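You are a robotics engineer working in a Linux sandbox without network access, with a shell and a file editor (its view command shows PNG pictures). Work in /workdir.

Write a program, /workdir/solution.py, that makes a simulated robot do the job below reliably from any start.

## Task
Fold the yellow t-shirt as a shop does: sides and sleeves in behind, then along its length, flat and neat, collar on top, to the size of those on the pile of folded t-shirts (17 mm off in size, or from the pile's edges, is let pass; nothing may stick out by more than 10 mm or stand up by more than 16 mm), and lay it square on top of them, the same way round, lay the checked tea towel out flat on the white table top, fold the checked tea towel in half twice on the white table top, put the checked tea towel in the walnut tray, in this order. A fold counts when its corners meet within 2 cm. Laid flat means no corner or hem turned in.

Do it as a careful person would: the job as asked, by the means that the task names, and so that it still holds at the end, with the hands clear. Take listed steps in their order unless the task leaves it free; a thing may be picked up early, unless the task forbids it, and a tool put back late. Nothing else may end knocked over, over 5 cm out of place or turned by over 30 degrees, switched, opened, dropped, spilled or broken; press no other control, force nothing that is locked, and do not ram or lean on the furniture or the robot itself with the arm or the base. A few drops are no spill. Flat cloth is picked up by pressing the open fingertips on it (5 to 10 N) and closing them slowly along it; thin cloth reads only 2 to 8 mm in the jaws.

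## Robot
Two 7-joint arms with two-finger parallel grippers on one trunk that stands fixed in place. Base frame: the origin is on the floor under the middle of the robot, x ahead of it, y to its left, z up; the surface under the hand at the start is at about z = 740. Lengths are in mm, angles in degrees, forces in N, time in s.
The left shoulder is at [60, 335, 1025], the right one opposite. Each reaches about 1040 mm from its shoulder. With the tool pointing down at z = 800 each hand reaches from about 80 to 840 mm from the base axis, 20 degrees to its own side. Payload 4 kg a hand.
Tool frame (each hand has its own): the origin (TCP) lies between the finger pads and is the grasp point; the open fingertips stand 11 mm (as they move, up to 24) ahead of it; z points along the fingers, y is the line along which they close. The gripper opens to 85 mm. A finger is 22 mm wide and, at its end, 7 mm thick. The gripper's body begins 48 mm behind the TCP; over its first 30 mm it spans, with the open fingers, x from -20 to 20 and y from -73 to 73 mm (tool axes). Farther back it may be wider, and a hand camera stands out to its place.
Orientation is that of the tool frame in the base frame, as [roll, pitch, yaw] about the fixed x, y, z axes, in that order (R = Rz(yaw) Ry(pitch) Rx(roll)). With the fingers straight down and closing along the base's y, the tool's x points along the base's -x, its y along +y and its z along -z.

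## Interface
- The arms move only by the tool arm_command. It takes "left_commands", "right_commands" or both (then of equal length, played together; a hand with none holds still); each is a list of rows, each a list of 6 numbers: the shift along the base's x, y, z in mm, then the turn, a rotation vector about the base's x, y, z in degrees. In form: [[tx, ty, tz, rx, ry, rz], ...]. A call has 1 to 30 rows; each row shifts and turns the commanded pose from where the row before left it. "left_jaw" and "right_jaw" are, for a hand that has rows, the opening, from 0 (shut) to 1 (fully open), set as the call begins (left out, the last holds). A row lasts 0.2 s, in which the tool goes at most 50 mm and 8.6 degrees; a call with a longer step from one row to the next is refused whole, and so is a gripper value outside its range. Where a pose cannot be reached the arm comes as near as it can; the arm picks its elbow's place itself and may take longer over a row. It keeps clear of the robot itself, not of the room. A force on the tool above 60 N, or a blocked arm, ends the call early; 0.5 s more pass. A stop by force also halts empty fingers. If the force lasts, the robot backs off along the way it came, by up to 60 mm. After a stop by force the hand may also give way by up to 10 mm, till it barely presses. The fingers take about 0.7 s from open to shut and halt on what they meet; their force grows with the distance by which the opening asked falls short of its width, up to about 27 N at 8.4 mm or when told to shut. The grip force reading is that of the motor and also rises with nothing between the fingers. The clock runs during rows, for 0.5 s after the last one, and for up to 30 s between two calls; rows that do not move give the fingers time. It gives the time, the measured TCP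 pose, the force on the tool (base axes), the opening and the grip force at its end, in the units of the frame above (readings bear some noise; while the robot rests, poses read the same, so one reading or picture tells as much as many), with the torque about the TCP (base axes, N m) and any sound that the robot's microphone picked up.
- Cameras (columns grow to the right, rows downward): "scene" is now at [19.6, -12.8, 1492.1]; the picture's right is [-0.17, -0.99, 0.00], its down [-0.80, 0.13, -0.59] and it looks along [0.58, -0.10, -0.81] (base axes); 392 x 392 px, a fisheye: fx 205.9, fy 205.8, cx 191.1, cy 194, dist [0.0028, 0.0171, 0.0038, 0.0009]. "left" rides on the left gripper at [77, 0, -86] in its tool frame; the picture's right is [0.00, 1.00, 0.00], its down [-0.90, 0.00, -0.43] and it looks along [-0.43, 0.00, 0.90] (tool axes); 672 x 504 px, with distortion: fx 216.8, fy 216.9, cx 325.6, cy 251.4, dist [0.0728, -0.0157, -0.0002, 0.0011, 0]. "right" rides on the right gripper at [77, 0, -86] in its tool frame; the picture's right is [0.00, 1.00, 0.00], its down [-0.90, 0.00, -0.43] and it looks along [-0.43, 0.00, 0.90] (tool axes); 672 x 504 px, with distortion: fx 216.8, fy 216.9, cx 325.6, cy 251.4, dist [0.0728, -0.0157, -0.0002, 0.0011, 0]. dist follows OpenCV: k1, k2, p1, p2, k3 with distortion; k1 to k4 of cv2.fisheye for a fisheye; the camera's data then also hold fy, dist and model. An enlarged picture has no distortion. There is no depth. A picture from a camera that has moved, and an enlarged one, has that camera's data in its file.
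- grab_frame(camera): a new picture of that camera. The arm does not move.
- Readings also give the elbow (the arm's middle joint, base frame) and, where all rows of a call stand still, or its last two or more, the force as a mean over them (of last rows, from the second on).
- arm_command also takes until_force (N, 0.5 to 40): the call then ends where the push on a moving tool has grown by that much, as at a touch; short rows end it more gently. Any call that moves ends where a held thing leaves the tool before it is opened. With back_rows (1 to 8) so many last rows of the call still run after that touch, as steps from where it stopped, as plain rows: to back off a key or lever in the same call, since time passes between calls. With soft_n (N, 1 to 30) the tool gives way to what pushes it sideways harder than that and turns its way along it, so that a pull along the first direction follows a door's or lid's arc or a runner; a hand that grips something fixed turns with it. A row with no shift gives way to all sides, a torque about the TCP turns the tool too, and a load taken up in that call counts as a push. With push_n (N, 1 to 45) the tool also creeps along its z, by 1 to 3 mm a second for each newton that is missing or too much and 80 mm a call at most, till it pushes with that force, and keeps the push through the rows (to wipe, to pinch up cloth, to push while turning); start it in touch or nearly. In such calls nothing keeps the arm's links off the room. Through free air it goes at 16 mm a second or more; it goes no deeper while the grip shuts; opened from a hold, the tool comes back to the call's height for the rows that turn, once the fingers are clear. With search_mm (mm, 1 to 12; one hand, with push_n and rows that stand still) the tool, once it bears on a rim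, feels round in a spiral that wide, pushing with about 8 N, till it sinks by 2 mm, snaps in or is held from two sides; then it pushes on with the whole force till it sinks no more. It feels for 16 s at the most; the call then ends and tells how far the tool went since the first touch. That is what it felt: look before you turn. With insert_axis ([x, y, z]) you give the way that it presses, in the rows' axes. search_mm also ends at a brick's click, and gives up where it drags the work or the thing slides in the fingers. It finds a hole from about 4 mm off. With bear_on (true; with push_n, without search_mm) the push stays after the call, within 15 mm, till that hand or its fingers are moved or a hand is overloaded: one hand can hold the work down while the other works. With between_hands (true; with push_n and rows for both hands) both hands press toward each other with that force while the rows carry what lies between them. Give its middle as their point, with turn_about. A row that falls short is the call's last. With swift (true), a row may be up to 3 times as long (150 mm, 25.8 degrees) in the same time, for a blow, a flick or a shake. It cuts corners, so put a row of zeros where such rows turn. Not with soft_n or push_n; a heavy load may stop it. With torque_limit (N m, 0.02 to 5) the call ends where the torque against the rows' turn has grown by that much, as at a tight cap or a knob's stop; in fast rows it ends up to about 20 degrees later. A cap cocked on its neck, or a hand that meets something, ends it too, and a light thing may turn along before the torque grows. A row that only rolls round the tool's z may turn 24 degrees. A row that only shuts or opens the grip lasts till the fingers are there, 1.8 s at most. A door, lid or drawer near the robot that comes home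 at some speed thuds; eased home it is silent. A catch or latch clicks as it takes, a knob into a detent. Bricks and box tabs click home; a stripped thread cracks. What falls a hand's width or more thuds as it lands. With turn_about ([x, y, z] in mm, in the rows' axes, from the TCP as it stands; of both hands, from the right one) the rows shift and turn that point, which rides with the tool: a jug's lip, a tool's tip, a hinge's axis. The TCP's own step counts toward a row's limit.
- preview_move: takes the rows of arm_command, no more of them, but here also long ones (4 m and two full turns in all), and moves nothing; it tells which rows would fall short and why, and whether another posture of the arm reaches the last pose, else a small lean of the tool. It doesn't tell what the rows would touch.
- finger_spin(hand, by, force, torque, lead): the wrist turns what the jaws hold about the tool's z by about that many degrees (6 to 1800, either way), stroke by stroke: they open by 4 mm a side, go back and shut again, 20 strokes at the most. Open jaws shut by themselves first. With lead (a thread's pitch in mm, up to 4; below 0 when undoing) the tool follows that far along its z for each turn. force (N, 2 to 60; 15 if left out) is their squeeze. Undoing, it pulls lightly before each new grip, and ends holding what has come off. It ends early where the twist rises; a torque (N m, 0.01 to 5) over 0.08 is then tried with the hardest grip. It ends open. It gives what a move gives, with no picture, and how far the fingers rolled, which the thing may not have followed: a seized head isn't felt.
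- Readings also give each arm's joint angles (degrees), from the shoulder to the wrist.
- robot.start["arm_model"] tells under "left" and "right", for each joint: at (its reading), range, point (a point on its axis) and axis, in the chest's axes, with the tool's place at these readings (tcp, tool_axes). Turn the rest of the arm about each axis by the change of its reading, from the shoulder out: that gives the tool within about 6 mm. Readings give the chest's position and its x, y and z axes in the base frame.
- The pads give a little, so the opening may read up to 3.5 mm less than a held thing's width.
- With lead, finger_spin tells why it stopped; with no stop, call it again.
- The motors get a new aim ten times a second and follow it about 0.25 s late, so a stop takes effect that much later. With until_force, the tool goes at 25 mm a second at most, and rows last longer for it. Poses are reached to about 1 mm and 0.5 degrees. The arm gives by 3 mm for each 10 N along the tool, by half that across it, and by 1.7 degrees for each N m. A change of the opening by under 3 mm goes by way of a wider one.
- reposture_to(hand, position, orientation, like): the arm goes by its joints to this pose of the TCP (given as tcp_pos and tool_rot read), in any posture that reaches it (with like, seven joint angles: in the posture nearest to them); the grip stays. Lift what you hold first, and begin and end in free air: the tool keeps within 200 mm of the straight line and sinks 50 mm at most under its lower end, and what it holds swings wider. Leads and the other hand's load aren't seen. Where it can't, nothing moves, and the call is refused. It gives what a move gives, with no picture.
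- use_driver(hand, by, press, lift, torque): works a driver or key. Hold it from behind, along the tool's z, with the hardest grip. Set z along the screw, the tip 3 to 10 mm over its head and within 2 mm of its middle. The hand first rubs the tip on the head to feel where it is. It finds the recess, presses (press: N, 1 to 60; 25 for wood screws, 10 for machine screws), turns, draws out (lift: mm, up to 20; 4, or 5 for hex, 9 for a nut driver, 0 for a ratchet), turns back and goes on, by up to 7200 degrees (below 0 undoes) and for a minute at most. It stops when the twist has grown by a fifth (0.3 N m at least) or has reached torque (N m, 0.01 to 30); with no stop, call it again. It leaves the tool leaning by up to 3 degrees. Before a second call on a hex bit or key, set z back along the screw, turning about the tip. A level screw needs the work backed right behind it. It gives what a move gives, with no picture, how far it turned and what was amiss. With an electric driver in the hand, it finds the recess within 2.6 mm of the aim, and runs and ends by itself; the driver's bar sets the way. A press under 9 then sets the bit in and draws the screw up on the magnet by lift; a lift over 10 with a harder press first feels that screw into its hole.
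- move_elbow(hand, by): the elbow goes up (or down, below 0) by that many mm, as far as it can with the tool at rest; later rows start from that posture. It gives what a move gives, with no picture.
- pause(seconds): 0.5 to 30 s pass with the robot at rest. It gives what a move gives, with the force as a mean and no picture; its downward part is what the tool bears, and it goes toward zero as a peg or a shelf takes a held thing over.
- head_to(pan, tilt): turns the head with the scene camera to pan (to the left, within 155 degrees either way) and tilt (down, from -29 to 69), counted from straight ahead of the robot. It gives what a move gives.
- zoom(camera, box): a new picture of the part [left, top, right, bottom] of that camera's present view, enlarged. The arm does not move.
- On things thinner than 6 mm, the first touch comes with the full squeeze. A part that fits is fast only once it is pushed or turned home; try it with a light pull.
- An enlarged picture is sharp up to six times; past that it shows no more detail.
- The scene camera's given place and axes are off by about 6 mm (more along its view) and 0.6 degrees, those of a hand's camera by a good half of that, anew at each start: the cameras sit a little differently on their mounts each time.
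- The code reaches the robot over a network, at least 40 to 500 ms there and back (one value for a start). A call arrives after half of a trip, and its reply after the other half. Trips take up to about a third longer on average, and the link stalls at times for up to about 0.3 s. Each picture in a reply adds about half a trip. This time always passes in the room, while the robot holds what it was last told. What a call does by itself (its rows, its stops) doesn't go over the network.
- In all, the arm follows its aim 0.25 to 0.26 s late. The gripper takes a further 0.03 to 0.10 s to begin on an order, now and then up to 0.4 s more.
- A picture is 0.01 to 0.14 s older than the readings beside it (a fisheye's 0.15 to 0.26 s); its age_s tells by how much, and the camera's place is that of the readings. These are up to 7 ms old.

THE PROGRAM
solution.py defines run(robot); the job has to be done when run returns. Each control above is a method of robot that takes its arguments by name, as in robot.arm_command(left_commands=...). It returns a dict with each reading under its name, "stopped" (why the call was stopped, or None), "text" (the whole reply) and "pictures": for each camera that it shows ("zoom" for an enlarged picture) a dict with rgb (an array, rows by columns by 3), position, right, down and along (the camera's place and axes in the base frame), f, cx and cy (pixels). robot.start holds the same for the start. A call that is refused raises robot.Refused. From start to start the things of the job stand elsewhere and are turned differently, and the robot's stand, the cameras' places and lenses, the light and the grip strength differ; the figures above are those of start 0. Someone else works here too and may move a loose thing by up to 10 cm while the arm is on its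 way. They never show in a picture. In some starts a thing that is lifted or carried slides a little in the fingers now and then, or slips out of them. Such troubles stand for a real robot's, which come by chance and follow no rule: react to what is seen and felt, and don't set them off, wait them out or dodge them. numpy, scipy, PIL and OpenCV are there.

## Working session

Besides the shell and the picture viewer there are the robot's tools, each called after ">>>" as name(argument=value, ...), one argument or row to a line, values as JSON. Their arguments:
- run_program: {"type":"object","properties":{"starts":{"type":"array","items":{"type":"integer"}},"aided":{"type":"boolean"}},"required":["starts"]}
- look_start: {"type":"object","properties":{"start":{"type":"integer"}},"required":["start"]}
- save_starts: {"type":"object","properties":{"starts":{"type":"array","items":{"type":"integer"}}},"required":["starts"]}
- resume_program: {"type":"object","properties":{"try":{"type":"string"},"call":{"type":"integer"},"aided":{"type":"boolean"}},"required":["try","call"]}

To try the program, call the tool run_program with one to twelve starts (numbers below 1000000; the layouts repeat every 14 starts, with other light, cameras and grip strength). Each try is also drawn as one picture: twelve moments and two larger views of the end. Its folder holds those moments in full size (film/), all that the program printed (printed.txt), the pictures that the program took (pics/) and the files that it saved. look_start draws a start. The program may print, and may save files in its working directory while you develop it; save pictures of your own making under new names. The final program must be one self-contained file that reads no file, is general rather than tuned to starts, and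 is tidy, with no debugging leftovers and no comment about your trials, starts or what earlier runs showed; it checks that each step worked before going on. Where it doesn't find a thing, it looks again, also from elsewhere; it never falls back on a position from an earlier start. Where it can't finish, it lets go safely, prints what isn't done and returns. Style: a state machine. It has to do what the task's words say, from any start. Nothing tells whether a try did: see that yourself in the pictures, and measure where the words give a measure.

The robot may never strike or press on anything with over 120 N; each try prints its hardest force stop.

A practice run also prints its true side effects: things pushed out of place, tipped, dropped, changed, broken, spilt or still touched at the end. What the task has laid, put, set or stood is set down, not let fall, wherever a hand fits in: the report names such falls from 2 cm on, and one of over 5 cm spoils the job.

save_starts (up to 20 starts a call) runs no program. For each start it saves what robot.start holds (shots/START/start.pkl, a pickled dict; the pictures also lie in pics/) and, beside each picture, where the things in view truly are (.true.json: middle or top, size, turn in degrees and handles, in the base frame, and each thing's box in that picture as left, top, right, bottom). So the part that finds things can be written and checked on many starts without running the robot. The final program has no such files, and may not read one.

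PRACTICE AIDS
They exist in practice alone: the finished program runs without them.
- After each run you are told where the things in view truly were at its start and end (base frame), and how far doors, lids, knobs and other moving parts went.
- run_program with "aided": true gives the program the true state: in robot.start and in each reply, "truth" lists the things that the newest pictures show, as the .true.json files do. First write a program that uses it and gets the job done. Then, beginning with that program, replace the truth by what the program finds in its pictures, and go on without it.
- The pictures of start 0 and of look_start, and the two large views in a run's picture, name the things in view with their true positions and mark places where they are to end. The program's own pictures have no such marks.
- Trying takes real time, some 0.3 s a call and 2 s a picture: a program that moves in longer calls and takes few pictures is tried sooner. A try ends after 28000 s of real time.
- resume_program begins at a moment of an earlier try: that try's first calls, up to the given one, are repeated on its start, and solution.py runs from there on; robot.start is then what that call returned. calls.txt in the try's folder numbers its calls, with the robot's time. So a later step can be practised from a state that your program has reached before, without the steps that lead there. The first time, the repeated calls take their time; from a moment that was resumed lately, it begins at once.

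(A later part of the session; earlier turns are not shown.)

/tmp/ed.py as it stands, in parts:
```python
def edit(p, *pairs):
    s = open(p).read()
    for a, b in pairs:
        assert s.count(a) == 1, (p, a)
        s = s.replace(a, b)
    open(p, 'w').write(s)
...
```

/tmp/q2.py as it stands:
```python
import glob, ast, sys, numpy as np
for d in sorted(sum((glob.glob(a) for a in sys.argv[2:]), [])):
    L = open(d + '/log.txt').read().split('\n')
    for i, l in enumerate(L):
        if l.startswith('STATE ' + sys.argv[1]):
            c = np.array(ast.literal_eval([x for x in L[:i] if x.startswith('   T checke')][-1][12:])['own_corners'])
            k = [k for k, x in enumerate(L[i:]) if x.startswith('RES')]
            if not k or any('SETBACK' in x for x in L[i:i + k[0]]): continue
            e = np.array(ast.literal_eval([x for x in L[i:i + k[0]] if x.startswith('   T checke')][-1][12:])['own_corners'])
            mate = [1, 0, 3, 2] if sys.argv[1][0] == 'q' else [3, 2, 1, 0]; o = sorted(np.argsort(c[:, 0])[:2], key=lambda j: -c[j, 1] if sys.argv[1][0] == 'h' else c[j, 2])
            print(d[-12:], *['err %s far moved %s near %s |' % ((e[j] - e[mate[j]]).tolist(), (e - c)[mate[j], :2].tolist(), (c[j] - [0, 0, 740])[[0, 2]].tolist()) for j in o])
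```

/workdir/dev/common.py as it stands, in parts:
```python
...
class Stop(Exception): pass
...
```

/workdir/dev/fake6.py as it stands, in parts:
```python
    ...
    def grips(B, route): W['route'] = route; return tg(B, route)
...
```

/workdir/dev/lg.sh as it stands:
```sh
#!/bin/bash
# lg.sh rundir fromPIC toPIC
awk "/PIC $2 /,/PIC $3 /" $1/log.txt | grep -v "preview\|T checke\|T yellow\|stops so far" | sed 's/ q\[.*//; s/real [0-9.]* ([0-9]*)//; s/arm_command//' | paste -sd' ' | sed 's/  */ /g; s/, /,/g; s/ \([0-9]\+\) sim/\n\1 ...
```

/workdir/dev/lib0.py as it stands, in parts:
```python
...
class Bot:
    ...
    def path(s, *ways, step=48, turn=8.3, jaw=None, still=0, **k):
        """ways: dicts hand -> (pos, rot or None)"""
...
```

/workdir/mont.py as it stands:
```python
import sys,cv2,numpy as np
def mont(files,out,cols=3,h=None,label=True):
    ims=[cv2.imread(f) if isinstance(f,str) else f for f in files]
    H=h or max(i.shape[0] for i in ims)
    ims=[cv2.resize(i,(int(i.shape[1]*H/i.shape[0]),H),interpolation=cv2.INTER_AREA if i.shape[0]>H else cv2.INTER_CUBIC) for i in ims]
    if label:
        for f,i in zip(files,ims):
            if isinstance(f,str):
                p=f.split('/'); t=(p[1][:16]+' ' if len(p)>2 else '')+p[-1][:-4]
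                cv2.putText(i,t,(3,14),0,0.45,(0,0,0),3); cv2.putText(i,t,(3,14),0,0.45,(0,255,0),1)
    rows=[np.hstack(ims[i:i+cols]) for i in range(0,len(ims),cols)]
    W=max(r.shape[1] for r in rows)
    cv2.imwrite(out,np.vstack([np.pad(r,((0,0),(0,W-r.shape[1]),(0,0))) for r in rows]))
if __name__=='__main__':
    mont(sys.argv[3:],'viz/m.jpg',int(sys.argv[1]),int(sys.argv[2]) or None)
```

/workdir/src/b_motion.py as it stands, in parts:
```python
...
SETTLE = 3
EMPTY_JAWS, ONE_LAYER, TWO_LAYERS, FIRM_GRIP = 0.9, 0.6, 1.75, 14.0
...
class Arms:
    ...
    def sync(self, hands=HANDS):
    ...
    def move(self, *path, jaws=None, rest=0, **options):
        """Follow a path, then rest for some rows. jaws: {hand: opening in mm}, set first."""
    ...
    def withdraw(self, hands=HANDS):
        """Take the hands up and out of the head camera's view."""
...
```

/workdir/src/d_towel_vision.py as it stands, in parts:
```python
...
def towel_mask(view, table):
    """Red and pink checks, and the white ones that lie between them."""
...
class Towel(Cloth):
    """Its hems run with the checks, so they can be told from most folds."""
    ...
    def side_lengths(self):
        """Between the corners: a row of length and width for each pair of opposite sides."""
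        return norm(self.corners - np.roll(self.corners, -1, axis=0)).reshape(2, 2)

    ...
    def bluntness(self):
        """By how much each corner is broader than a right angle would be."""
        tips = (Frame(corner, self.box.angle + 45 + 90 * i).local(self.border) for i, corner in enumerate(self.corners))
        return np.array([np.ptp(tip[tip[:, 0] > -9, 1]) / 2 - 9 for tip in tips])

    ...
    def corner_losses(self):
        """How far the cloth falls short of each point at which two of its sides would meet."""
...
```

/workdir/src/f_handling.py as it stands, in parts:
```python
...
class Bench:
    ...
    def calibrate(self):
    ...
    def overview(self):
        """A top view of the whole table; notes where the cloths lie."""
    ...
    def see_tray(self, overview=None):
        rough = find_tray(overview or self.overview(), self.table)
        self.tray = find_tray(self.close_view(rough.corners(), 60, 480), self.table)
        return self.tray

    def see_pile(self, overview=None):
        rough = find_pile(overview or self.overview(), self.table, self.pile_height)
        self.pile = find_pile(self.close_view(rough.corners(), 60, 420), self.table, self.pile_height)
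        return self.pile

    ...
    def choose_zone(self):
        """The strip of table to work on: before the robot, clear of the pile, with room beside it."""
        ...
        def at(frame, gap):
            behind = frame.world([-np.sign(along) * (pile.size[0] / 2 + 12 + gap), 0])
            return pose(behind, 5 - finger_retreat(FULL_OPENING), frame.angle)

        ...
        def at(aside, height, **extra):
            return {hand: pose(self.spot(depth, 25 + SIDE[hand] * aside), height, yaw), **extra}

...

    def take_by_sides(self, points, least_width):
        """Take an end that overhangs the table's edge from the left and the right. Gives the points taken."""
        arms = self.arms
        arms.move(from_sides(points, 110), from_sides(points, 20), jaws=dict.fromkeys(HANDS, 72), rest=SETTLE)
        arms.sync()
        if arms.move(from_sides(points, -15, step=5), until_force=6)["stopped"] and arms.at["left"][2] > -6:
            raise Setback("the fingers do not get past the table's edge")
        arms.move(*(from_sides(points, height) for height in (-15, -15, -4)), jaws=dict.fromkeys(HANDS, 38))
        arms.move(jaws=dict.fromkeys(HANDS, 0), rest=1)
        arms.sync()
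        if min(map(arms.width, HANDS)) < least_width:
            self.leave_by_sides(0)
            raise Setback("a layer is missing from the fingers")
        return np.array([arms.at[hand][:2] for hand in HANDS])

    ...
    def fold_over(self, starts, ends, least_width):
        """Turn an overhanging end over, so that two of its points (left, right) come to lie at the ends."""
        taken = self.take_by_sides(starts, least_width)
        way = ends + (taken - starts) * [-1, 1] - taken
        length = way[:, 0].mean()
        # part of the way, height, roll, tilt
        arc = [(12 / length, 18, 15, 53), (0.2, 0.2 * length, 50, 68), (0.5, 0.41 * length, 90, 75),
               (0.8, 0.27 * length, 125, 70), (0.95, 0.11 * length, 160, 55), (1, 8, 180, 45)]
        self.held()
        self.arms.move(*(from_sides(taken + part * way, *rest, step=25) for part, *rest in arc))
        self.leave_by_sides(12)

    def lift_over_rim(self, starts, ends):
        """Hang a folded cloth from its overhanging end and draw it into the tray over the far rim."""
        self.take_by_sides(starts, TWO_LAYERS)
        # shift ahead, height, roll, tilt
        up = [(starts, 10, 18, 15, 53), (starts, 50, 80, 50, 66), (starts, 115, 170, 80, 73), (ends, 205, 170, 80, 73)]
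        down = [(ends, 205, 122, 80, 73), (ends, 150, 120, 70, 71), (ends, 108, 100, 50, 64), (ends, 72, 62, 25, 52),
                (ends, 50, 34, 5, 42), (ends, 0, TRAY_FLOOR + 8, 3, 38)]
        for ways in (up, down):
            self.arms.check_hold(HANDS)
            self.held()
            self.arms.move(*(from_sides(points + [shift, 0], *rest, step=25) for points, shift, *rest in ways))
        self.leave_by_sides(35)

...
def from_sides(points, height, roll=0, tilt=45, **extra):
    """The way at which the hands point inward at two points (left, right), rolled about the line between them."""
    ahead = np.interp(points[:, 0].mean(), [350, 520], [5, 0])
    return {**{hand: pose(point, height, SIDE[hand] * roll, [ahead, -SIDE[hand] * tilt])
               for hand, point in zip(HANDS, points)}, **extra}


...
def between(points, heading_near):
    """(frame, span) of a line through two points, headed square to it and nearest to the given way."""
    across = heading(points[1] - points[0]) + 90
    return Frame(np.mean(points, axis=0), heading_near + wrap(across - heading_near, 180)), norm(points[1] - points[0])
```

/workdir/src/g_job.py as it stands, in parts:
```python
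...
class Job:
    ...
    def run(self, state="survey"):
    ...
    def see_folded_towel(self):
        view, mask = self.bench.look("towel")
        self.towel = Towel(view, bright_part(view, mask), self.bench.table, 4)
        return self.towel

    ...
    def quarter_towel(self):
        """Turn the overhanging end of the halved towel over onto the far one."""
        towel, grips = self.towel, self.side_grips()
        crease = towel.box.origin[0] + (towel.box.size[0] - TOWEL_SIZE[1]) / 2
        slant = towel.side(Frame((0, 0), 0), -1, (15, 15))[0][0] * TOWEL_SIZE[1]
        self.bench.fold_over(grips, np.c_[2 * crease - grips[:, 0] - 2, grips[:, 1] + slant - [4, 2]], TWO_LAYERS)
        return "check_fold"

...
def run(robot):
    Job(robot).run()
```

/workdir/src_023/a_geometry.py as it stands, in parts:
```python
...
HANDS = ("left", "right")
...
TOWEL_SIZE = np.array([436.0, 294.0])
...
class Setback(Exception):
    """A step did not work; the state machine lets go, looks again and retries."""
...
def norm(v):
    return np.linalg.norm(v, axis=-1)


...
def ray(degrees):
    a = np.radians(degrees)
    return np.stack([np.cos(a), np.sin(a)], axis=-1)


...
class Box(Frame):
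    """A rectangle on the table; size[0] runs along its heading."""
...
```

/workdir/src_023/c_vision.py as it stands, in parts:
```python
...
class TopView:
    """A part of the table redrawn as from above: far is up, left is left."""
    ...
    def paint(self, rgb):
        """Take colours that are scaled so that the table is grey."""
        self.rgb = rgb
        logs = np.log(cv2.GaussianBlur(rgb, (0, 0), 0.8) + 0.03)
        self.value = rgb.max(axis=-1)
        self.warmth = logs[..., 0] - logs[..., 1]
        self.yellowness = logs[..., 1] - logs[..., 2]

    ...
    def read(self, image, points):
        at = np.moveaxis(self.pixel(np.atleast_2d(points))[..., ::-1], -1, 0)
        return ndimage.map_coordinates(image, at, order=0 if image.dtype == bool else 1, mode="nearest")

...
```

```bash
cd /workdir; cp -r src src_025; python3 dev/r.py runs/025* | cut -c1-420 | grep -v "^    edge_to"; python3 /tmp/q2.py halve 'runs/025*'; python3 /tmp/q2.py quarter 'runs/025*'
```

```text
start226 p1:20 trail p2:32 LF433 p3:55 LT192 p4:94(-8) S0 S2 p5:97(16) S2 S3 p6:99(19) p7:100(17) S0 p8:100(14) beyond -104 16 
    check_f p12 0.51 top 14 [6,1,-3] [1,-1,-2] x [761,762] z [2,1,3,5] ex[3,1] beyond -137 908 
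    check_f p16 0.26 top 21 rel [[-2,-3,13],[0,0,1],[0,0,3],[2,3,9]] MAX 13 ex[1,4] beyond -155 -7 
    check_t p21 0.26 top 28 rel [[-6,-4,19],[0,0,7],[2,0,9],[3,4,15]] MAX 14
start231 p1:20 trail p2:44 LF490 p3:56 LT208 p4:85 LT382 p5:97(-15) S0 S2 p6:97(1) LT252 p7:97(-1) S0 S2 p8:99(1) beyond -100 -10 
    check_f p10 0.99 top 8 [434,4,13] [430,-4,13] x [330,333] z [7,1,-12,-6] ex[0,-1] beyond 0 -6 
    check_f p13 0.51 top 18 [1,3,-1] [-1,4,-17] x [762,763] z [3,1,18,4] ex[3,7] beyond -136 898 
    check_f p17 0.25 top 19 rel [[-1,1,8],[1,1,1],[-1,-1,2],[2,0,6]] MAX 7 ex[2,6] beyond -158 -3 
    check_t p22 0.25 top 22 rel [[-4,-3,13],[1,1,7],[0,-1,8],[3,2,12]] MAX 9
start235 p1:23 trail p2:48 LF487 p3:57 LT491 p4:60 LT529 p5:34 LF444 p6:56 LT208 p7:87(-6) LT223 p8:97(19) S0 S2 p9:99(-3) beyond -96 -25 
    check_f p12 0.51 top 17 [-5,-2,14] [7,5,6] x [759,764] z [17,7,1,3] ex[4,3] beyond -140 916 
    check_f p16 0.26 top 23 rel [[3,-2,8],[0,-2,9],[-2,8,15],[-2,-4,1]] MAX 18 ex[1,6] beyond -159 -15 
    check_t p21 0.25 top 24 rel [[6,0,15],[3,2,16],[-9,0,22],[1,0,7]] MAX 18
start237 p1:20 trail p2:31 LF374 p3:61 LT240 p4:98(9) S0 S2 p5:99(12) beyond -95 -30 
    check_f p8 0.5 top 17 [-3,-3,12] [0,1,9] x [758,761] z [17,10,1,5] ex[2,4] beyond -139 912 
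    check_f p12 0.26 top 21 rel [[1,-2,6],[4,0,6],[-4,2,14],[-1,-2,1]] MAX 14 ex[-1,12] beyond -156 -7 
    check_t p17 0.27 top 29 rel [[2,0,13],[4,2,13],[-9,-2,19],[2,0,8]] MAX 16
start240 p1:20 trail p2:30 LF500 p3:59 LT233 p4:95(11) S0 S2 p5:97(12) S3 p6:98(15) beyond -109 58 
    check_f p9 0.5 top 12 [2,-2,-2] [-6,1,-4] x [756,758] z [1,1,5,3] ex[4,2] beyond -138 871 
    check_f p13 0.26 top 21 rel [[-3,-1,14],[1,4,1],[1,-2,2],[2,-1,10]] MAX 14 ex[0,8] beyond -156 -12 
    check_t p18 0.26 top 30 rel [[-10,-4,16],[3,5,7],[3,-1,8],[3,1,15]] MAX 18
start245 p1:20 trail p2:30 LT !the left hand is empty p3:31 LF323 p4:57 LT222 p5:99(5) S0 S2 p6:99(1) beyond -92 -12 
    check_f p9 0.5 top 21 [-8,-3,20] [0,4,0] x [755,763] z [21,6,6,1] ex[2,9] beyond -135 908 
    check_f p13 0.26 top 24 rel [[4,4,9],[-2,-2,10],[-1,0,10],[0,-2,1]] MAX 10 ex[0,12] beyond -157 -5 
    check_t p18 0.26 top 25 rel [[4,3,15],[0,-1,15],[-8,-5,15],[5,2,7]] MAX 17
start249 p1:23 trail p2:32 LF !slip p3:32 LF289 p4:60 LT176 p5:80 LT225 p6:95(14) p7:98(13) S0 S2 p8:98(9) beyond -45 -53 
    check_f p11 0.52 top 10 [4,6,8] [-1,2,0] x [759,763] z [9,5,5,1] ex[5,5] beyond -137 887 
    check_f p15 0.26 top 22 rel [[-1,-4,6],[5,-3,3],[1,-5,3],[-5,13,17]] MAX 24 ex[1,2] beyond -159 -10 
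    check_t p20 0.26 top 23 rel [[2,-2,11],[6,-3,8],[2,-5,8],[-11,10,23]] MAX 26
start251 p1:20 trail p2:26 trail p3:32 LT334 p4:76 LT379 p5:99(1) S0 S2 p6:100(2) LT239 p7:97(-2) S0 S2 p8:98(-2) beyond -88 -3 
    check_f p11 0.5 top 21 [-1,3,-1] [4,2,-20] x [760,761] z [1,1,21,2] ex[5,9] beyond -137 891 
    check_f p15 0.26 top 20 rel [[4,8,8],[0,1,1],[0,1,7],[-2,-9,11]] MAX 18 ex[6,5] beyond -165 -9 
    check_t p21 0.27 top 20 rel [[-6,-1,15],[2,0,7],[2,0,13],[2,0,15]] MAX 12
start254 p1:20 trail p2:31 LF423 p3:50 LT421 p4:65 LT368 p5:95(5) S0 S2 p6:97(7) LT226 p7:94(13) S0 S2 p8:97(1) beyond -109 57 
    check_f p11 0.5 top 15 [2,0,1] [-3,-12,14] x [756,759] z [2,15,1,1] ex[5,-2] beyond -141 889 
    check_f p15 0.26 top 21 rel [[3,-2,21],[-4,1,13],[3,2,1],[-2,0,21]] MAX 21 ex[1,9] beyond -160 -26 
    check_t p21 0.25 top 25 rel [[2,-3,21],[-4,2,18],[5,2,7],[-3,-2,21]] MAX 17
start259 p1:20 trail p2:29 LF423 p3:39 LF419 p4:36 LT119 p5:75 LT230 p6:41 LF471 p7:49 LT194 p8:75 LT212 p9:89(63) LT237 p10:96(9) S0 S2 p11:97(3) S3 p12:98(4) beyond -94 23 
    check_f p15 0.5 top 12 [-1,-2,7] [-1,3,9] x [762,763] z [8,10,1,1] ex[2,5] beyond -135 900 
    check_f p19 0.25 top 23 rel [[0,1,8],[3,-2,7],[1,-3,1],[-5,3,17]] MAX 18 ex[0,11] beyond -159 -19
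start263 p1:23 trail p2:44 LF493 p3:55 LT248 p4:98(-15) S0 S2 p5:98(-8) beyond -109 17 
    check_f p8 0.5 top 16 [-3,9,-15] [1,-3,-2] x [758,759] z [1,1,3,16] ex[1,3] beyond -135 879 
    check_f p12 0.26 top 21 rel [[3,4,1],[-1,0,15],[-1,-1,14],[-1,-2,4]] MAX 15 ex[0,9] beyond -159 -11 
    check_t p17 0.27 top 21 rel [[2,2,7],[-6,-2,19],[0,0,18],[4,0,10]] MAX 15
start265 p1:20 trail p2:25 LF !the left hand is empty p3:25 LF289 p4:49 LT226 p5:99(5) S0 S2 p6:99(0) beyond -99 -7 
    check_f p9 0.51 top 20 [-5,-6,19] [1,2,1] x [761,765] z [20,2,1,1] ex[2,4] beyond -138 901 
    check_f p13 0.25 top 18 rel [[3,-3,10],[2,5,9],[-4,2,13],[0,-4,2]] MAX 13 ex[2,5] beyond -157 -3 
    check_t p18 0.27 top 27 rel [[4,0,15],[3,4,15],[-10,-4,18],[4,0,8]] MAX 17
025_start226 err [-1, 1, 2] far moved [1, 1] near [331, -10] | err [-6, -1, 3] far moved [3, 0] near [329, 8] |
025_start231 err [1, -4, 17] far moved [-1, 0] near [333, -12] | err [-1, -3, 1] far moved [0, -2] near [330, -6] |
025_start235 err [-5, -2, 14] far moved [1, 3] near [332, -9] | err [7, 5, 6] far moved [1, -4] near [331, -8] |
025_start237 err [-3, -3, 12] far moved [0, 0] near [338, -14] | err [0, 1, 9] far moved [5, -1] near [335, -10] |
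025_start240 err [6, -1, 4] far moved [1, 0] near [331, -9] | err [-2, 2, 2] far moved [0, 0] near [326, 0] |
025_start245 err [-8, -3, 20] far moved [0, 0] near [339, -14] | err [0, 4, 0] far moved [0, -3] near [331, -7] |
025_start249 err [-1, 2, 0] far moved [9, -1] near [325, 16] | err [4, 6, 8] far moved [-2, -2] near [330, -8] |
025_start251 err [-4, -2, 20] far moved [2, 2] near [339, -13] | err [1, -3, 1] far moved [0, 1] near [327, 1] |
025_start254 err [-3, -12, 14] far moved [-2, 3] near [335, -13] | err [2, 0, 1] far moved [-2, -2] near [329, -4] |
025_start259 err [-1, 3, 9] far moved [0, 1] near [334, -12] | err [-1, -2, 7] far moved [1, -1] near [330, -5] |
025_start263 err [3, -9, 15] far moved [0, 0] near [337, -14] | err [-1, 3, 2] far moved [1, 0] near [328, -7] |
025_start265 err [-5, -6, 19] far moved [1, 2] near [341, -14] | err [1, 2, 1] far moved [1, -1] near [327, -3] |
025_start226 err [-2, -3, 12] far moved [-2, 2] near [328, -5] | err [2, 3, 6] far moved [-3, 3] near [327, -2] |
025_start231 err [-2, 0, 7] far moved [-1, 4] near [333, -4] | err [3, 1, 4] far moved [2, 3] near [330, -3] |
025_start235 err [0, 11, 14] far moved [-3, -2] near [339, -13] | err [-3, 1, 1] far moved [6, -5] near [333, 2] |
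025_start237 err [-3, 4, 13] far moved [-3, 0] near [336, -13] | err [3, 2, 0] far moved [2, -4] near [328, 4] |
025_start240 err [-4, -5, 13] far moved [-7, -4] near [334, -10] | err [1, 1, 8] far moved [-6, -4] near [331, -5] |
025_start245 err [-1, 2, 9] far moved [0, -1] near [327, -6] | err [-6, -6, 1] far moved [6, -2] near [332, -3] |
025_start249 err [-6, 18, 14] far moved [-4, -4] near [335, -10] | err [-6, -1, 3] far moved [-3, -3] near [335, 3] |
025_start251 err [4, 7, 7] far moved [-3, 3] near [334, -4] | err [-2, -10, 4] far moved [1, 1] near [332, -2] |
025_start254 err [-5, -2, 20] far moved [-5, -3] near [335, -7] | err [7, -3, 8] far moved [0, -8] near [332, -2] |
025_start259 err [-6, 6, 16] far moved [1, -2] near [336, -9] | err [-3, 3, 1] far moved [1, -2] near [328, 3] |
025_start263 err [-4, -4, 14] far moved [0, 0] near [333, -7] | err [0, 1, 10] far moved [6, -2] near [332, -5] |
025_start265 err [-4, 6, 11] far moved [0, -2] near [338, -15] | err [-1, 8, -1] far moved [10, -5] near [330, -6] |
```

```bash
cd /workdir && python3 mont.py 4 380 runs/025*/v*top.jpg
```

```text
(no output)
```

View /workdir/viz/m.jpg

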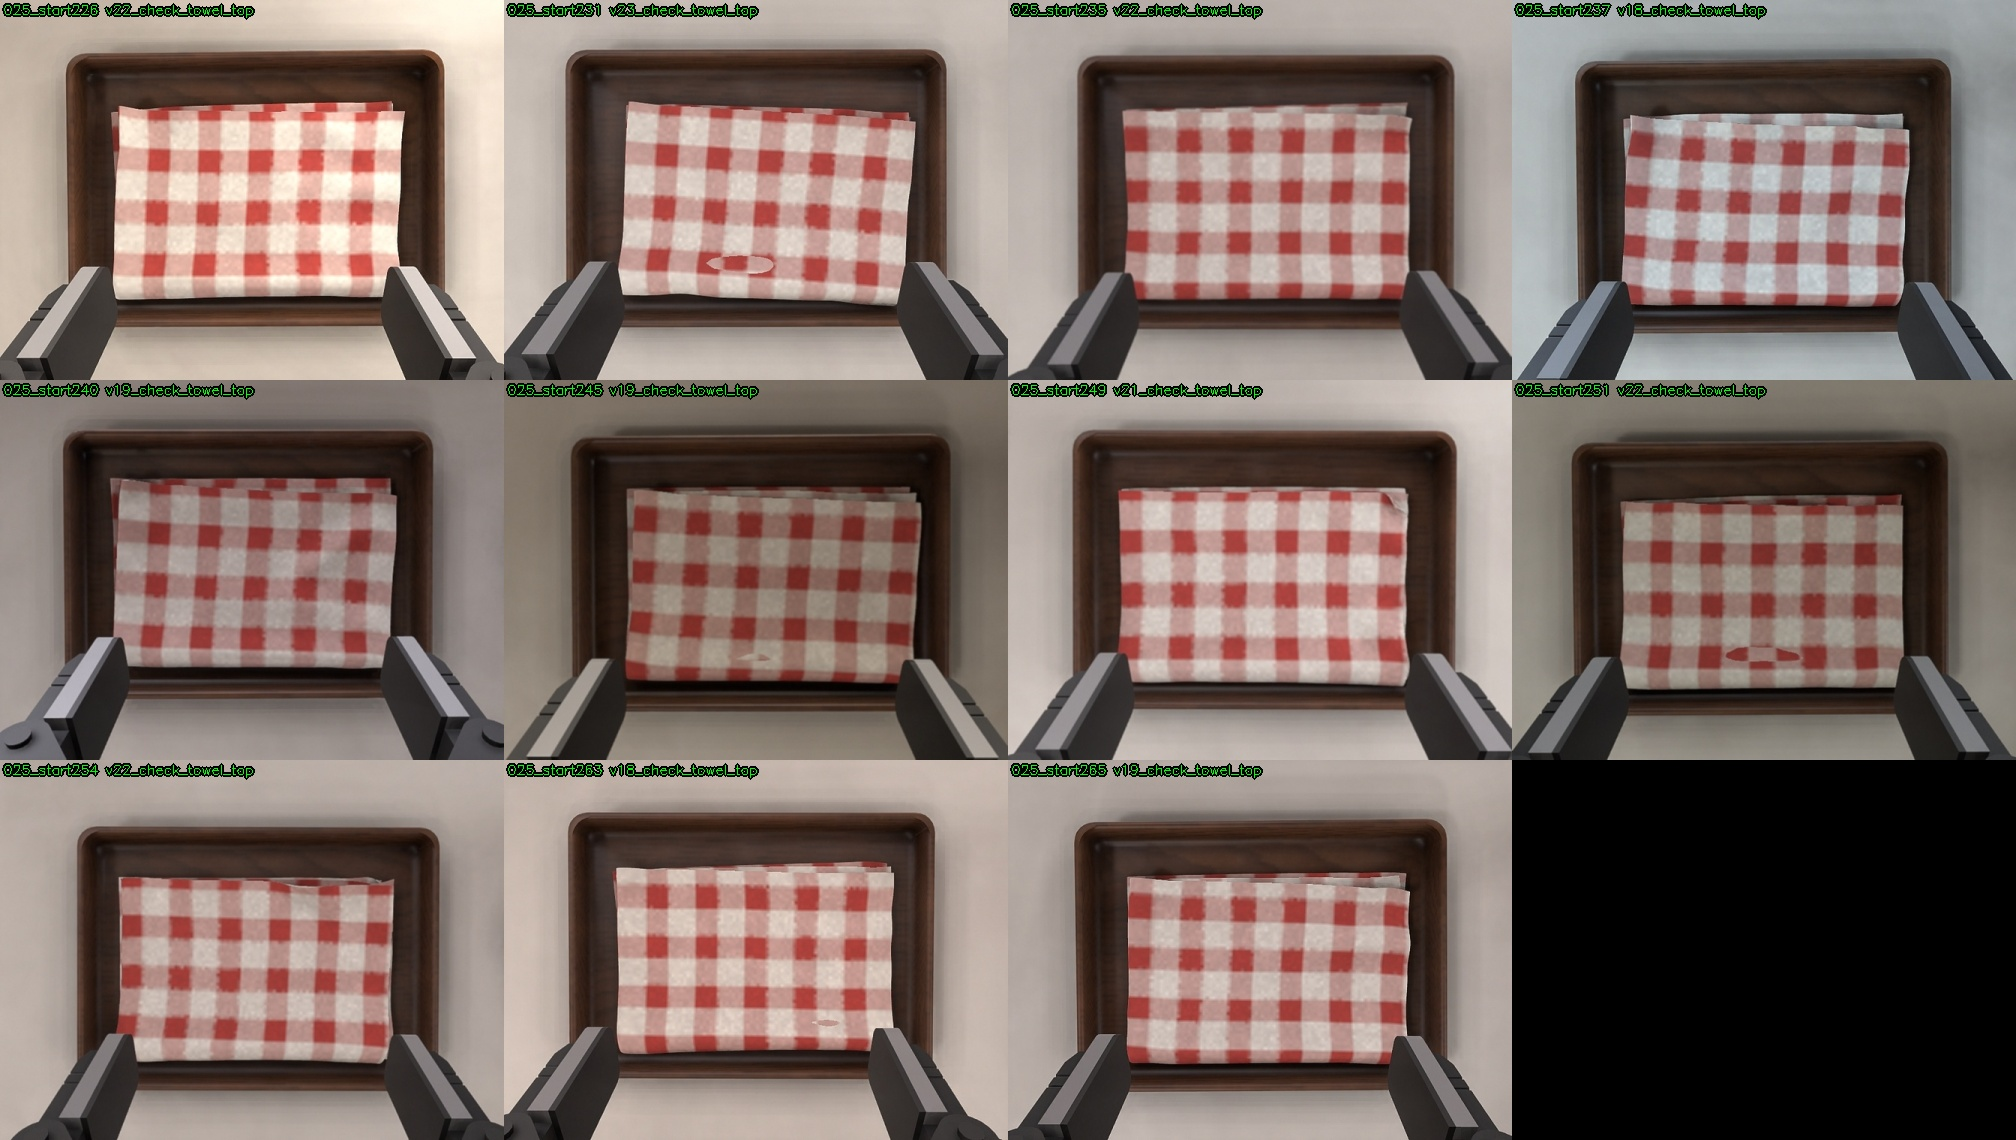

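```bash
cd /workdir && python3 dev/r.py runs/025_start249 runs/025_start254 runs/025_start231 | cut -c1-220; grep -A1 "PIC 1[0345] " runs/025_start249/log.txt | grep " T " | cut -c1-150; python3 mont.py 6 400 runs/025_start249/v{08,11,14,15}*.jpg runs/025_start245/v{06,07,09}*.jpg runs/025_start231/v{08,09,10}*.jpg runs/025_start254/v{11,15}*.jpg; dev/lg.sh runs/025_start231 9 10 | head -8
```

```text
start249 p1:23 trail p2:32 LF !slip p3:32 LF289 p4:60 LT176 p5:80 LT225 p6:95(14) p7:98(13) S0 S2 p8:98(9) beyond -45 -53 
    edge_to p9 0.98 top 16 [-431,-5,-9] [-437,-15,11] x [325,330] z [-8,16,5,1] beyond 2 -3 HALVE@175/882 
    check_f p11 0.52 top 10 [4,6,8] [-1,2,0] x [759,763] z [9,5,5,1] ex[5,5] beyond -137 887 
    edge_to p12 0.5 top 10 [6,-3,7] [2,1,0] x [373,379] z [8,5,5,1] beyond -41 9 
    edge_to p13 0.49 top 10 [0,-6,13] [3,1,0] x [335,335] z [3,5,5,-10] beyond 0 0 
    check_f p15 0.26 top 22 rel [[-1,-4,6],[5,-3,3],[1,-5,3],[-5,13,17]] MAX 24 ex[1,2] beyond -159 -10 
    edge_to p16 0.25 top 17 rel [[0,-4,6],[6,-3,3],[2,-5,3],[-8,12,17]] MAX 24 beyond 1 -3 
    edge_to p17 0.25 top 17 rel [[0,-4,6],[6,-3,3],[2,-5,3],[-8,12,17]] MAX 24 beyond 1 -4 in tray? -12 [1,-2] 
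    check_t p20 0.26 top 23 rel [[2,-2,11],[6,-3,8],[2,-5,8],[-11,10,23]] MAX 26
start254 p1:20 trail p2:31 LF423 p3:50 LT421 p4:65 LT368 p5:95(5) S0 S2 p6:97(7) LT226 p7:94(13) S0 S2 p8:97(1) beyond -109 57 
    edge_to p9 0.98 top 8 [-432,3,-7] [-426,3,-14] x [329,335] z [-4,-13,1,3] beyond 1 -5 HALVE@197/1096 
    check_f p11 0.5 top 15 [2,0,1] [-3,-12,14] x [756,759] z [2,15,1,1] ex[5,-2] beyond -141 889 
    edge_to p12 0.5 top 13 [-1,-2,1] [-12,3,12] x [377,378] z [2,13,1,1] beyond -43 13 
    edge_to p13 0.5 top 14 [-3,-1,5] [-12,4,13] x [332,335] z [-2,14,1,-7] beyond -1 -3 
    check_f p15 0.26 top 21 rel [[3,-2,21],[-4,1,13],[3,2,1],[-2,0,21]] MAX 21 ex[1,9] beyond -160 -26 
    edge_to p16 0.25 top 20 rel [[3,-2,20],[-3,2,13],[4,3,1],[-4,-2,19]] MAX 20 beyond 5 19 
    edge_to p17 0.26 top 20 rel [[3,-4,18],[-3,2,12],[4,4,1],[-5,-1,18]] MAX 20 beyond 1 -2 
    edge_to p18 0.26 top 20 rel [[3,-4,18],[-3,2,12],[4,4,1],[-5,-1,18]] MAX 20 beyond 0 -2 in tray? -13 [1,0] 
    check_t p21 0.25 top 25 rel [[2,-3,21],[-4,2,18],[5,2,7],[-3,-2,21]] MAX 17
start231 p1:20 trail p2:44 LF490 p3:56 LT208 p4:85 LT382 p5:97(-15) S0 S2 p6:97(1) LT252 p7:97(-1) S0 S2 p8:99(1) beyond -100 -10 
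    edge_to p9 0.99 top 8 [434,4,13] [430,-4,13] x [330,333] z [7,1,-12,-6] beyond 0 -4 HALVE@199/1098 !the fingers do not get p 
    check_f p10 0.99 top 8 [434,4,13] [430,-4,13] x [330,333] z [7,1,-12,-6] ex[0,-1] beyond 0 -6 
    edge_to p11 0.99 top 8 [434,4,13] [430,-4,13] x [330,333] z [7,1,-12,-6] beyond -1 -5 HALVE@214/1125 
    check_f p13 0.51 top 18 [1,3,-1] [-1,4,-17] x [762,763] z [3,1,18,4] ex[3,7] beyond -136 898 
    edge_to p14 0.51 top 18 [3,-2,-2] [6,2,-17] x [380,383] z [1,1,18,3] beyond -46 24 
    edge_to p15 0.5 top 18 [3,-2,-1] [5,1,-17] x [330,333] z [-4,1,18,-3] beyond -1 -3 
    check_f p17 0.25 top 19 rel [[-1,1,8],[1,1,1],[-1,-1,2],[2,0,6]] MAX 7 ex[2,6] beyond -158 -3 
    edge_to p18 0.24 top 20 rel [[-3,-1,8],[2,1,1],[-1,-1,2],[2,0,5]] MAX 9 beyond 2 9 
    edge_to p19 0.24 top 20 rel [[-3,-1,8],[2,1,1],[-1,-1,2],[2,0,5]] MAX 9 beyond 0 10 in tray? -13 [1,1] 
    check_t p22 0.25 top 22 rel [[-4,-3,13],[1,1,7],[0,-1,8],[3,2,12]] MAX 9
   T checke {'own_corners': [[329, 37, 755], [325, 311, 757], [762, 323, 745], [761, 34, 741]], 'lies_open': 0.97, 'top_z': 758, 'corners': [[325, 311
   T checke {'own_corners': [[335, 71, 743], [626, 70, 745], [623, 69, 745], [335, 77, 730]], 'lies_open': 0.49, 'top_z': 750, 'corners': [[331, 284, 
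   T checke {'own_corners': [[334, 77, 759], [619, 66, 745], [616, 65, 745], [339, 91, 743]], 'lies_open': 0.49, 'top_z': 760, 'corners': [[327, 276, 
   T checke {'own_corners': [[617, 66, 746], [623, 67, 743], [619, 65, 743], [613, 83, 757]], 'lies_open': 0.26, 'top_z': 762, 'corners': [[479, 286, 
PIC 9 call 199 RES edge_to p9 c199 0.99 top 8 [434,4,13] [430,-4,13] x [330,333] z [7,1,-12,-6] NOTE beyond 0 -4 STATE halve_towel call
199 354.3 real 1098
200 360.2 rows 16 {'left_jaw': 0.85,'right_jaw': 0.85} l [329.5,253.7,782.3] F[-0.1,-0.2,-0.9] w72.0 g0 r [338.7,-30.3,782.7] F[0.3,0.2,-0.3] w71.8 g0
201 361.5 rows 8 {'until_force': 6} stopped in row 4 (right hand): the force on the tool changed by as much as was asked; the commanded pose now lies on the row's line,as far along as the to
202 362.8 rows 3 l [331.7,255.2,873.4] F[-1.3,0.1,-0.7] w72.0 g0 r [334.8,-32.5,879.1] F[-0.2,0.1,-0.7] w71.8 g0
203 365.2 rows 9 l [385.9,517.6,1026.6] F[-0.6,0.8,-0.9] w72.0 g0
204 368.9 rows 13 r [376.4,-518.8,1027.0] F[-0.4,0.0,-0.1] w71.8 g0 STATE check_fold call
204 368.9 real 1112 205 zoom 206 zoom 207 zoom 208 zoom 209 zoom PIC 10 call 209
```

View /workdir/viz/m.jpg

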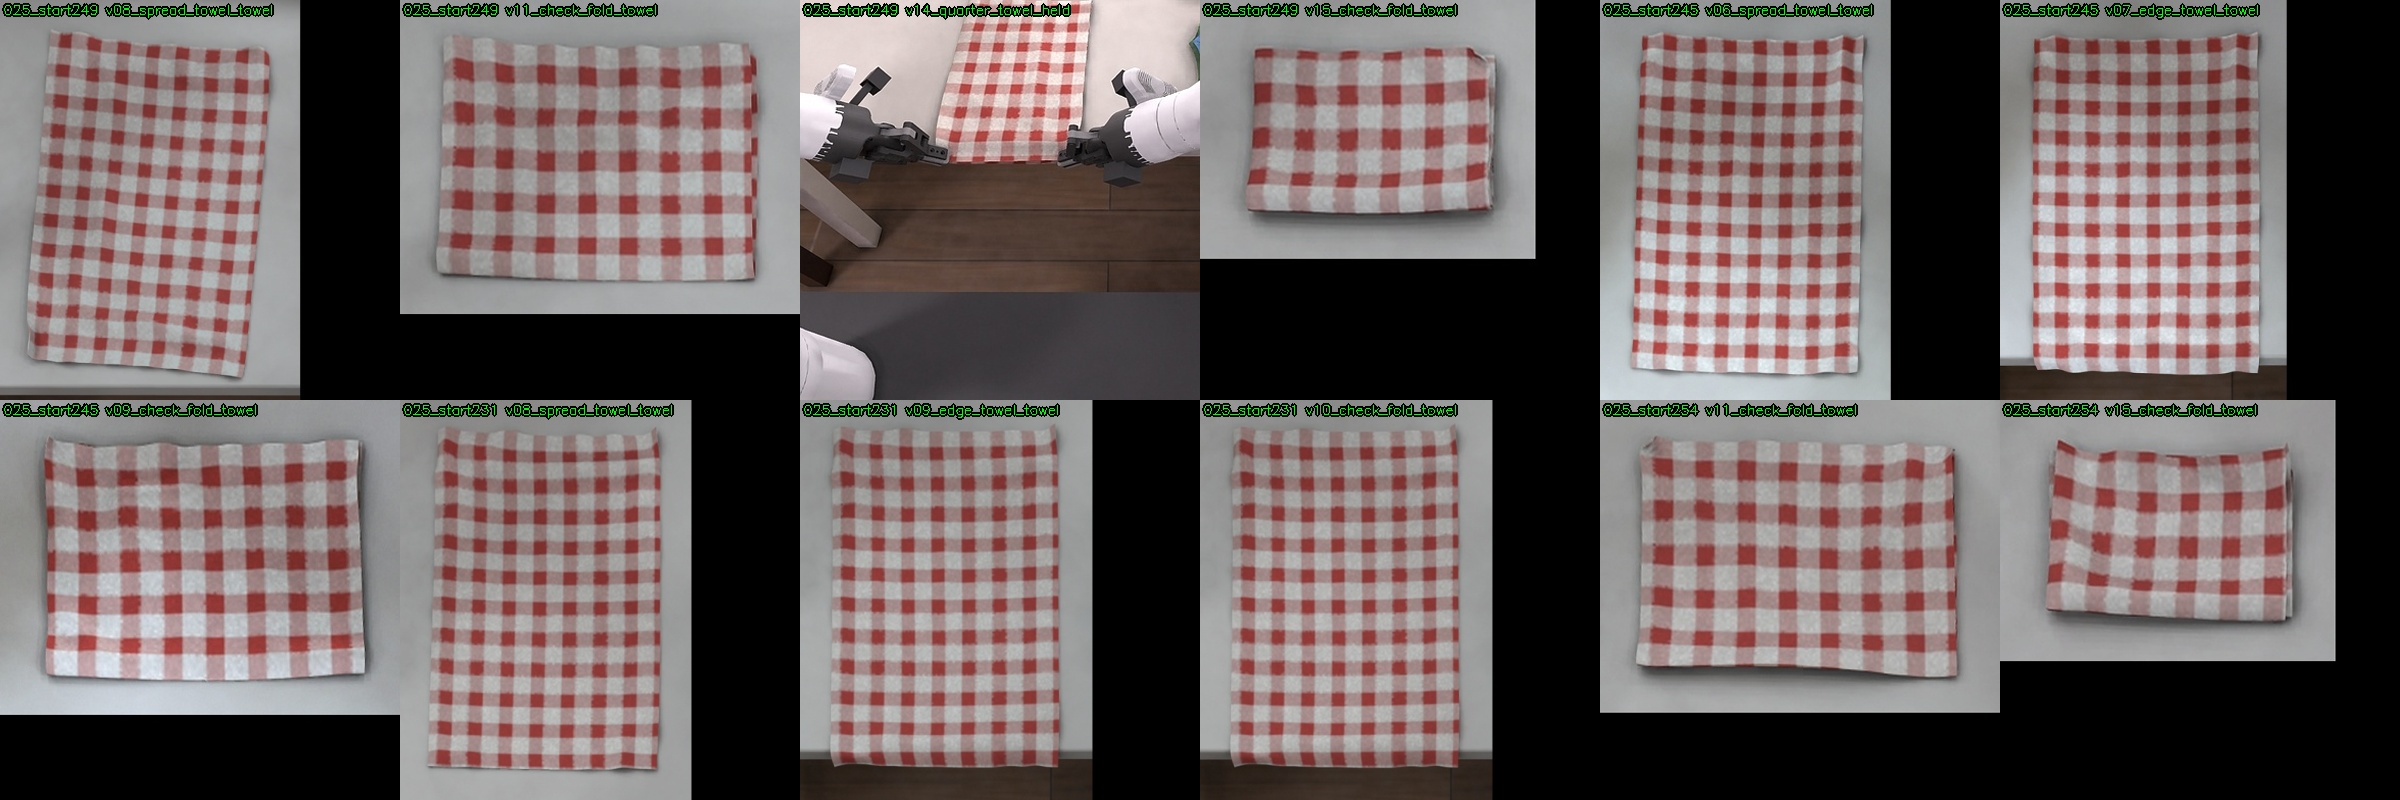

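```bash
cd /workdir && cat > /tmp/fl.py <<'E'
import sys, glob, pickle, re, numpy as np, os
os.chdir('/tmp'); src=''.join(open(f).read() for f in sorted(glob.glob('/workdir/src/*.py'))); exec(src)
def load(f):
    d=pickle.load(open(f,'rb')); rgb=d['rgb'].astype(np.float32)
    v=TopView(d['high']-np.array(rgb.shape[:2])*d['mm']+1e-3, d['high'], d['mm'], 0, d['camera'])
    if v.shape!=rgb.shape[:2]: v=TopView(d['high']-np.array(rgb.shape[:2])*d['mm']-1e-3, d['high'], d['mm'], 0, d['camera'])
    v.paint(rgb); return d, v, Box(d['table'][0],0,d['table'][1])
if __name__=='__main__':
  for r in sorted(glob.glob('/workdir/'+sys.argv[1])):
    fs=sorted(glob.glob(r+'/v*_towel.pkl'))
    for f,n in zip(fs,fs[1:]):
        if 'spread' in f and 'edge' in n:
            d,v,tb=load(f); t=Towel(v,towel_mask(v,tb),tb); c=np.array(d['truth']['own_corners'])-[0,0,740]
            c=c[[norm(c[:,:2]-k).argmin() for k in t.corners]]
            I=lambda a: np.round(a).astype(int).tolist()
            print(r[-3:], 'area %.3f'%(t.area/TOWEL_SIZE.prod()), 'short',I((TOWEL_SIZE-t.side_lengths()).ravel()), 'loss',I(t.corner_losses()),'blunt',I(t.bluntness()),'| true short',I([436,294,436,294]-norm(c-np.roll(c,-1,0))),'z',I(c[:,2]), 'in', I([(k-q[:2])@ray(t.box.angle+45+90*i) for i,(k,q) in enumerate(zip(t.corners,c))]), d['truth']['lies_open'])
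E
sed -n '/^class TopView/,/def read/p' src/c_vision.py | head -40; python3 /tmp/fl.py 'runs/025*'
```

```text
class TopView:
    """A part of the table redrawn as from above: far is up, left is left."""

    def __init__(self, low, high, mm, height, camera):
        self.high, self.mm, self.height, self.camera = np.array(high, float), mm, height, camera
        self.shape = tuple(np.ceil((self.high - low) / mm).astype(int))
        self.points = self.high - np.moveaxis(np.indices(self.shape), 0, -1) * mm
        self.rgb = self.value = self.warmth = self.yellowness = None

    def paint(self, rgb):
        """Take colours that are scaled so that the table is grey."""
        self.rgb = rgb
        logs = np.log(cv2.GaussianBlur(rgb, (0, 0), 0.8) + 0.03)
        self.value = rgb.max(axis=-1)
        self.warmth = logs[..., 0] - logs[..., 1]
        self.yellowness = logs[..., 1] - logs[..., 2]

    def place(self, columns_rows):
        return self.high - np.asarray(columns_rows, float)[..., ::-1] * self.mm

    def pixel(self, points):
        return ((self.high - points) / self.mm)[..., ::-1]

    def read(self, image, points):
226 area 0.970 short [17, 7, 10, 2] loss [11, -1, -2, 1] blunt [6, 4, 1, 0] | true short [5, 2, 4, 0] z [13, 1, 3, 1] in [-5, -7, -5, -2] 1.0
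231 area 0.967 short [4, 22, 2, 2] loss [4, -2, 0, 2] blunt [0, -1, 3, 0] | true short [3, 13, 3, -2] z [2, 7, 1, 2] in [-2, -1, -4, -3] 0.99
235 area 0.982 short [-1, 18, 10, 4] loss [2, 2, 4, 5] blunt [1, 3, 7, 1] | true short [1, 11, 4, -2] z [1, 1, 1, 1] in [-2, -2, -4, -4] 0.99
237 area 0.967 short [1, 19, 7, 3] loss [3, 3, -4, 3] blunt [1, 3, -1, 0] | true short [2, 8, 10, -2] z [1, 1, 8, 1] in [-1, -5, 2, -4] 0.99
240 area 0.965 short [4, 5, 12, 9] loss [0, 4, -1, 0] blunt [4, 0, 1, 5] | true short [3, 2, 4, 2] z [2, 1, 7, 1] in [-2, -3, -3, -7] 0.98
245 area 0.964 short [4, 11, 10, 5] loss [8, -4, 3, -6] blunt [2, -1, 1, 0] | true short [5, 7, 4, -1] z [4, 8, 1, 1] in [-3, 1, -5, -3] 0.99
249 area 0.967 short [8, 10, 10, 11] loss [0, 4, -2, 7] blunt [1, 4, 1, 4] | true short [5, 7, 0, 15] z [1, 1, 5, 17] in [-2, -3, -2, -2] 0.98
251 area 0.969 short [11, 19, 1, 2] loss [5, 2, -4, 4] blunt [1, 4, 1, 2] | true short [4, 10, 3, -2] z [4, 2, 1, 1] in [-3, -6, -2, -2] 0.98
254 area 0.951 short [1, 8, 22, 20] loss [-4, 4, 3, 11] blunt [1, 3, 0, 8] | true short [7, 3, 15, 10] z [1, 1, 4, 1] in [-2, -2, -3, -5] 0.97
259 area 0.969 short [5, 6, 2, 19] loss [-3, 4, 4, 2] blunt [3, 0, 0, 2] | true short [4, 1, 3, 11] z [1, 1, 1, 2] in [-2, -3, -3, -2] 0.98
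263 area 0.960 short [13, 4, 15, 7] loss [1, 0, 4, 2] blunt [4, 2, 3, 4] | true short [7, 0, 6, 1] z [3, 1, 9, 1] in [-6, -3, -4, -5] 0.98
265 area 0.973 short [4, 18, 7, 5] loss [4, 1, 3, 3] blunt [2, 4, 5, 2] | true short [1, 10, 3, 1] z [6, 1, 1, 1] in [-3, -4, -5, -2] 0.99
```

```bash
cd /workdir && cat > /tmp/x.py <<'E'
import sys; sys.path.insert(0,'/tmp')
from ed import *
edit('src/g_job.py', ("2 * crease - grips[:, 0] - 2,", "2 * crease - grips[:, 0] + 2,"))
between('src/f_handling.py', "    def take_by_sides(", "        arms.move(jaws=dict.fromkeys(HANDS, 0), rest=1)\n        arms.sync()\n        if min(map", '''    def take_by_sides(self, points, least_width, scoop):
        """Take an end that overhangs the table's edge from the left and the right. Gives the points taken.

        The lower fingers first reach in farther by scoop and lift the corners, which may droop.
        """
        arms = self.arms
        under = points + [[0, -scoop], [0, scoop]]
        arms.move(from_sides(points, 110), from_sides(points, 36), jaws=dict.fromkeys(HANDS, 72), rest=SETTLE)
        arms.sync()
        descent = from_sides(points, 24), from_sides(points, -17, step=5), from_sides(under, -17, step=5)
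        if arms.move(*descent, until_force=6)["stopped"] and arms.at["left"][2] > -6:
            raise Setback("the fingers do not get past the table's edge")
        arms.move(*(from_sides(under, height) for height in (-17, -17, -1)), jaws=dict.fromkeys(HANDS, 46))
        arms.move(from_sides(points, -4), jaws=dict.fromkeys(HANDS, 16))
''')
edit('src/f_handling.py', ("self.take_by_sides(starts, least_width)", "self.take_by_sides(starts, least_width, 11)"), ("self.take_by_sides(starts, TWO_LAYERS)", "self.take_by_sides(starts, TWO_LAYERS, 0)"))
E
python3 /tmp/x.py; sed -n '/def take_by_sides/,/def leave_by/p' src/f_handling.py; grep STATE runs/025_start249/log.txt | tail -14
cat > dev/e13.py <<'E'
class J(TowelJob):
    LENIENT = ('towel in the tray', "towel's fold"); REAL_LIMIT = 1200
    def quick(self):
        b = self.bench; b.state = 'q'; self.arms.withdraw(); b.calibrate(); v = b.overview(); b.pile_height = 42
        self.tray_home = b.see_tray(v); self.pile_home = b.see_pile(v); b.choose_zone()
    def check_fold(self):
        self.see_folded_towel(); raise Stop('end')
def exp(robot):
    j = J(robot); j.quick(); j.folds = 1; j.run('edge_towel')
E
./build.sh dev/common.py dev/e13.py
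```

```text
    def take_by_sides(self, points, least_width, scoop):
        """Take an end that overhangs the table's edge from the left and the right. Gives the points taken.

        The lower fingers first reach in farther by scoop and lift the corners, which may droop.
        """
        arms = self.arms
        under = points + [[0, -scoop], [0, scoop]]
        arms.move(from_sides(points, 110), from_sides(points, 36), jaws=dict.fromkeys(HANDS, 72), rest=SETTLE)
        arms.sync()
        descent = from_sides(points, 24), from_sides(points, -17, step=5), from_sides(under, -17, step=5)
        if arms.move(*descent, until_force=6)["stopped"] and arms.at["left"][2] > -6:
            raise Setback("the fingers do not get past the table's edge")
        arms.move(*(from_sides(under, height) for height in (-17, -17, -1)), jaws=dict.fromkeys(HANDS, 46))
        arms.move(from_sides(points, -4), jaws=dict.fromkeys(HANDS, 16))
        arms.move(jaws=dict.fromkeys(HANDS, 0), rest=1)
        arms.sync()
        if min(map(arms.width, HANDS)) < least_width:
            self.leave_by_sides(0)
            raise Setback("a layer is missing from the fingers")
        return np.array([arms.at[hand][:2] for hand in HANDS])

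    def leave_by_sides(self, rise):
STATE edge_towel call 169 sim 291.1 real 873
STATE halve_towel call 175 sim 294.6 real 882
STATE check_fold call 183 sim 314.3 real 938
STATE edge_towel call 194 sim 336.9 real 1023
STATE edge_towel call 203 sim 350.4 real 1071
STATE quarter_towel call 206 sim 354.0 real 1078
STATE check_fold call 214 sim 372.1 real 1146
STATE edge_towel call 223 sim 390.0 real 1216
STATE fetch_tray call 226 sim 393.7 real 1225
STATE fetch_tray call 236 sim 407.4 real 1249
STATE edge_towel call 240 sim 412.2 real 1258
STATE load_tray call 242 sim 412.2 real 1260
STATE check_towel call 252 sim 435.1 real 1362
STATE return_tray call 260 sim 442.8 real 1376
2198 solution.py
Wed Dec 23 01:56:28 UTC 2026
```

>>> resume_program(
  try="025_start249",
  call=203,
  aided=true,
)

```text
start 249: the program ran to its end; ended at 391 s after 29 calls; force stops 0; side effects: none; picture: runs/026_start249/film.png
truly, at the start (base frame, mm): yellow t-shirt middle [773.0, 509.0, 773.0], its own corners (two of the hem, then the upper outer ends) [[725.0, 428.0, 742.0], [695.0, 602.0, 745.0], [765.0, 577.0, 741.0], [777.0, 488.0, 741.0]], the middle of its top edge [787.0, 575.0, 742.0], 18% lying open; checked tea towel middle [486.0, 433.0, 760.0], its own corners [[441.0, 463.0, 741.0], [382.0, 403.0, 765.0], [561.0, 391.0, 741.0], [590.0, 528.0, 741.0]], 23% lying open; white table top top [699.0, 110.0, 740.0], turned 90.0 degrees; linen tray top [739.0, -219.0, 746.0], turned 90.0 degrees; folded blue t-shirt middle [475.0, -215.0, 771.0], turned 2.0 degrees; folded green t-shirt middle [481.0, -204.0, 750.0], turned 0.0 degrees; long brass spacer middle [569.0, 808.0, 773.0], turned -90.0 degrees; nylon collar middle [424.0, 785.0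, 745.0], turned -90.0 degrees; domed nut middle [359.0, 795.0, 751.0], turned -90.0 degrees; long brass spacer middle [569.0, 858.0, 773.0], turned -90.0 degrees; iron bridge middle [489.0, 860.0, 748.0], turned -90.0 degrees; grind wheel middle [424.0, 860.0, 746.0], turned -90.0 degrees; burr spindle middle [569.0, 910.0, 820.0], turned -90.0 degrees; pin block middle [569.0, 860.0, 752.0], turned -90.0 degrees; thumb nut middle [359.0, 860.0, 746.0], turned -90.0 degrees
truly, at the end (base frame, mm): yellow t-shirt middle [773.0, 509.0, 773.0], its own corners (two of the hem, then the upper outer ends) [[725.0, 428.0, 742.0], [695.0, 602.0, 745.0], [765.0, 577.0, 741.0], [777.0, 488.0, 741.0]], the middle of its top edge [787.0, 575.0, 742.0], 18% lying open; checked tea towel middle [558.0, 175.0, 744.0], its own corners [[620.0, 64.0, 746.0], [629.0, 72.0, 742.0], [625.0, 70.0, 742.0], [626.0, 72.0, 753.0]], 26% lying open; white table top top [699.0, 110.0, 740.0], turned 90.0 degrees; linen tray top [739.0, -219.0, 746.0], turned 90.0 degrees; nylon collar middle [424.0, 785.0, 745.0], turned -90.0 degrees; domed nut middle [359.0, 795.0, 751.0], turned -90.0 degrees; folded blue t-shirt middle [475.0, -215.0, 771.0], turned 2.0 degrees; long brass spacer middle [569.0, 808.0, 773.0], turned -90.0 degrees; folded green t-shirt middle [481.0, -204.0, 750.0], turned 0.0 degrees; thumb nut middle [359.0, 860.0, 746.0], turned -90.0 degrees; grind wheel middle [424.0, 860.0, 746.0], turned -90.0 degrees
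<run_path>.Stop: end
```

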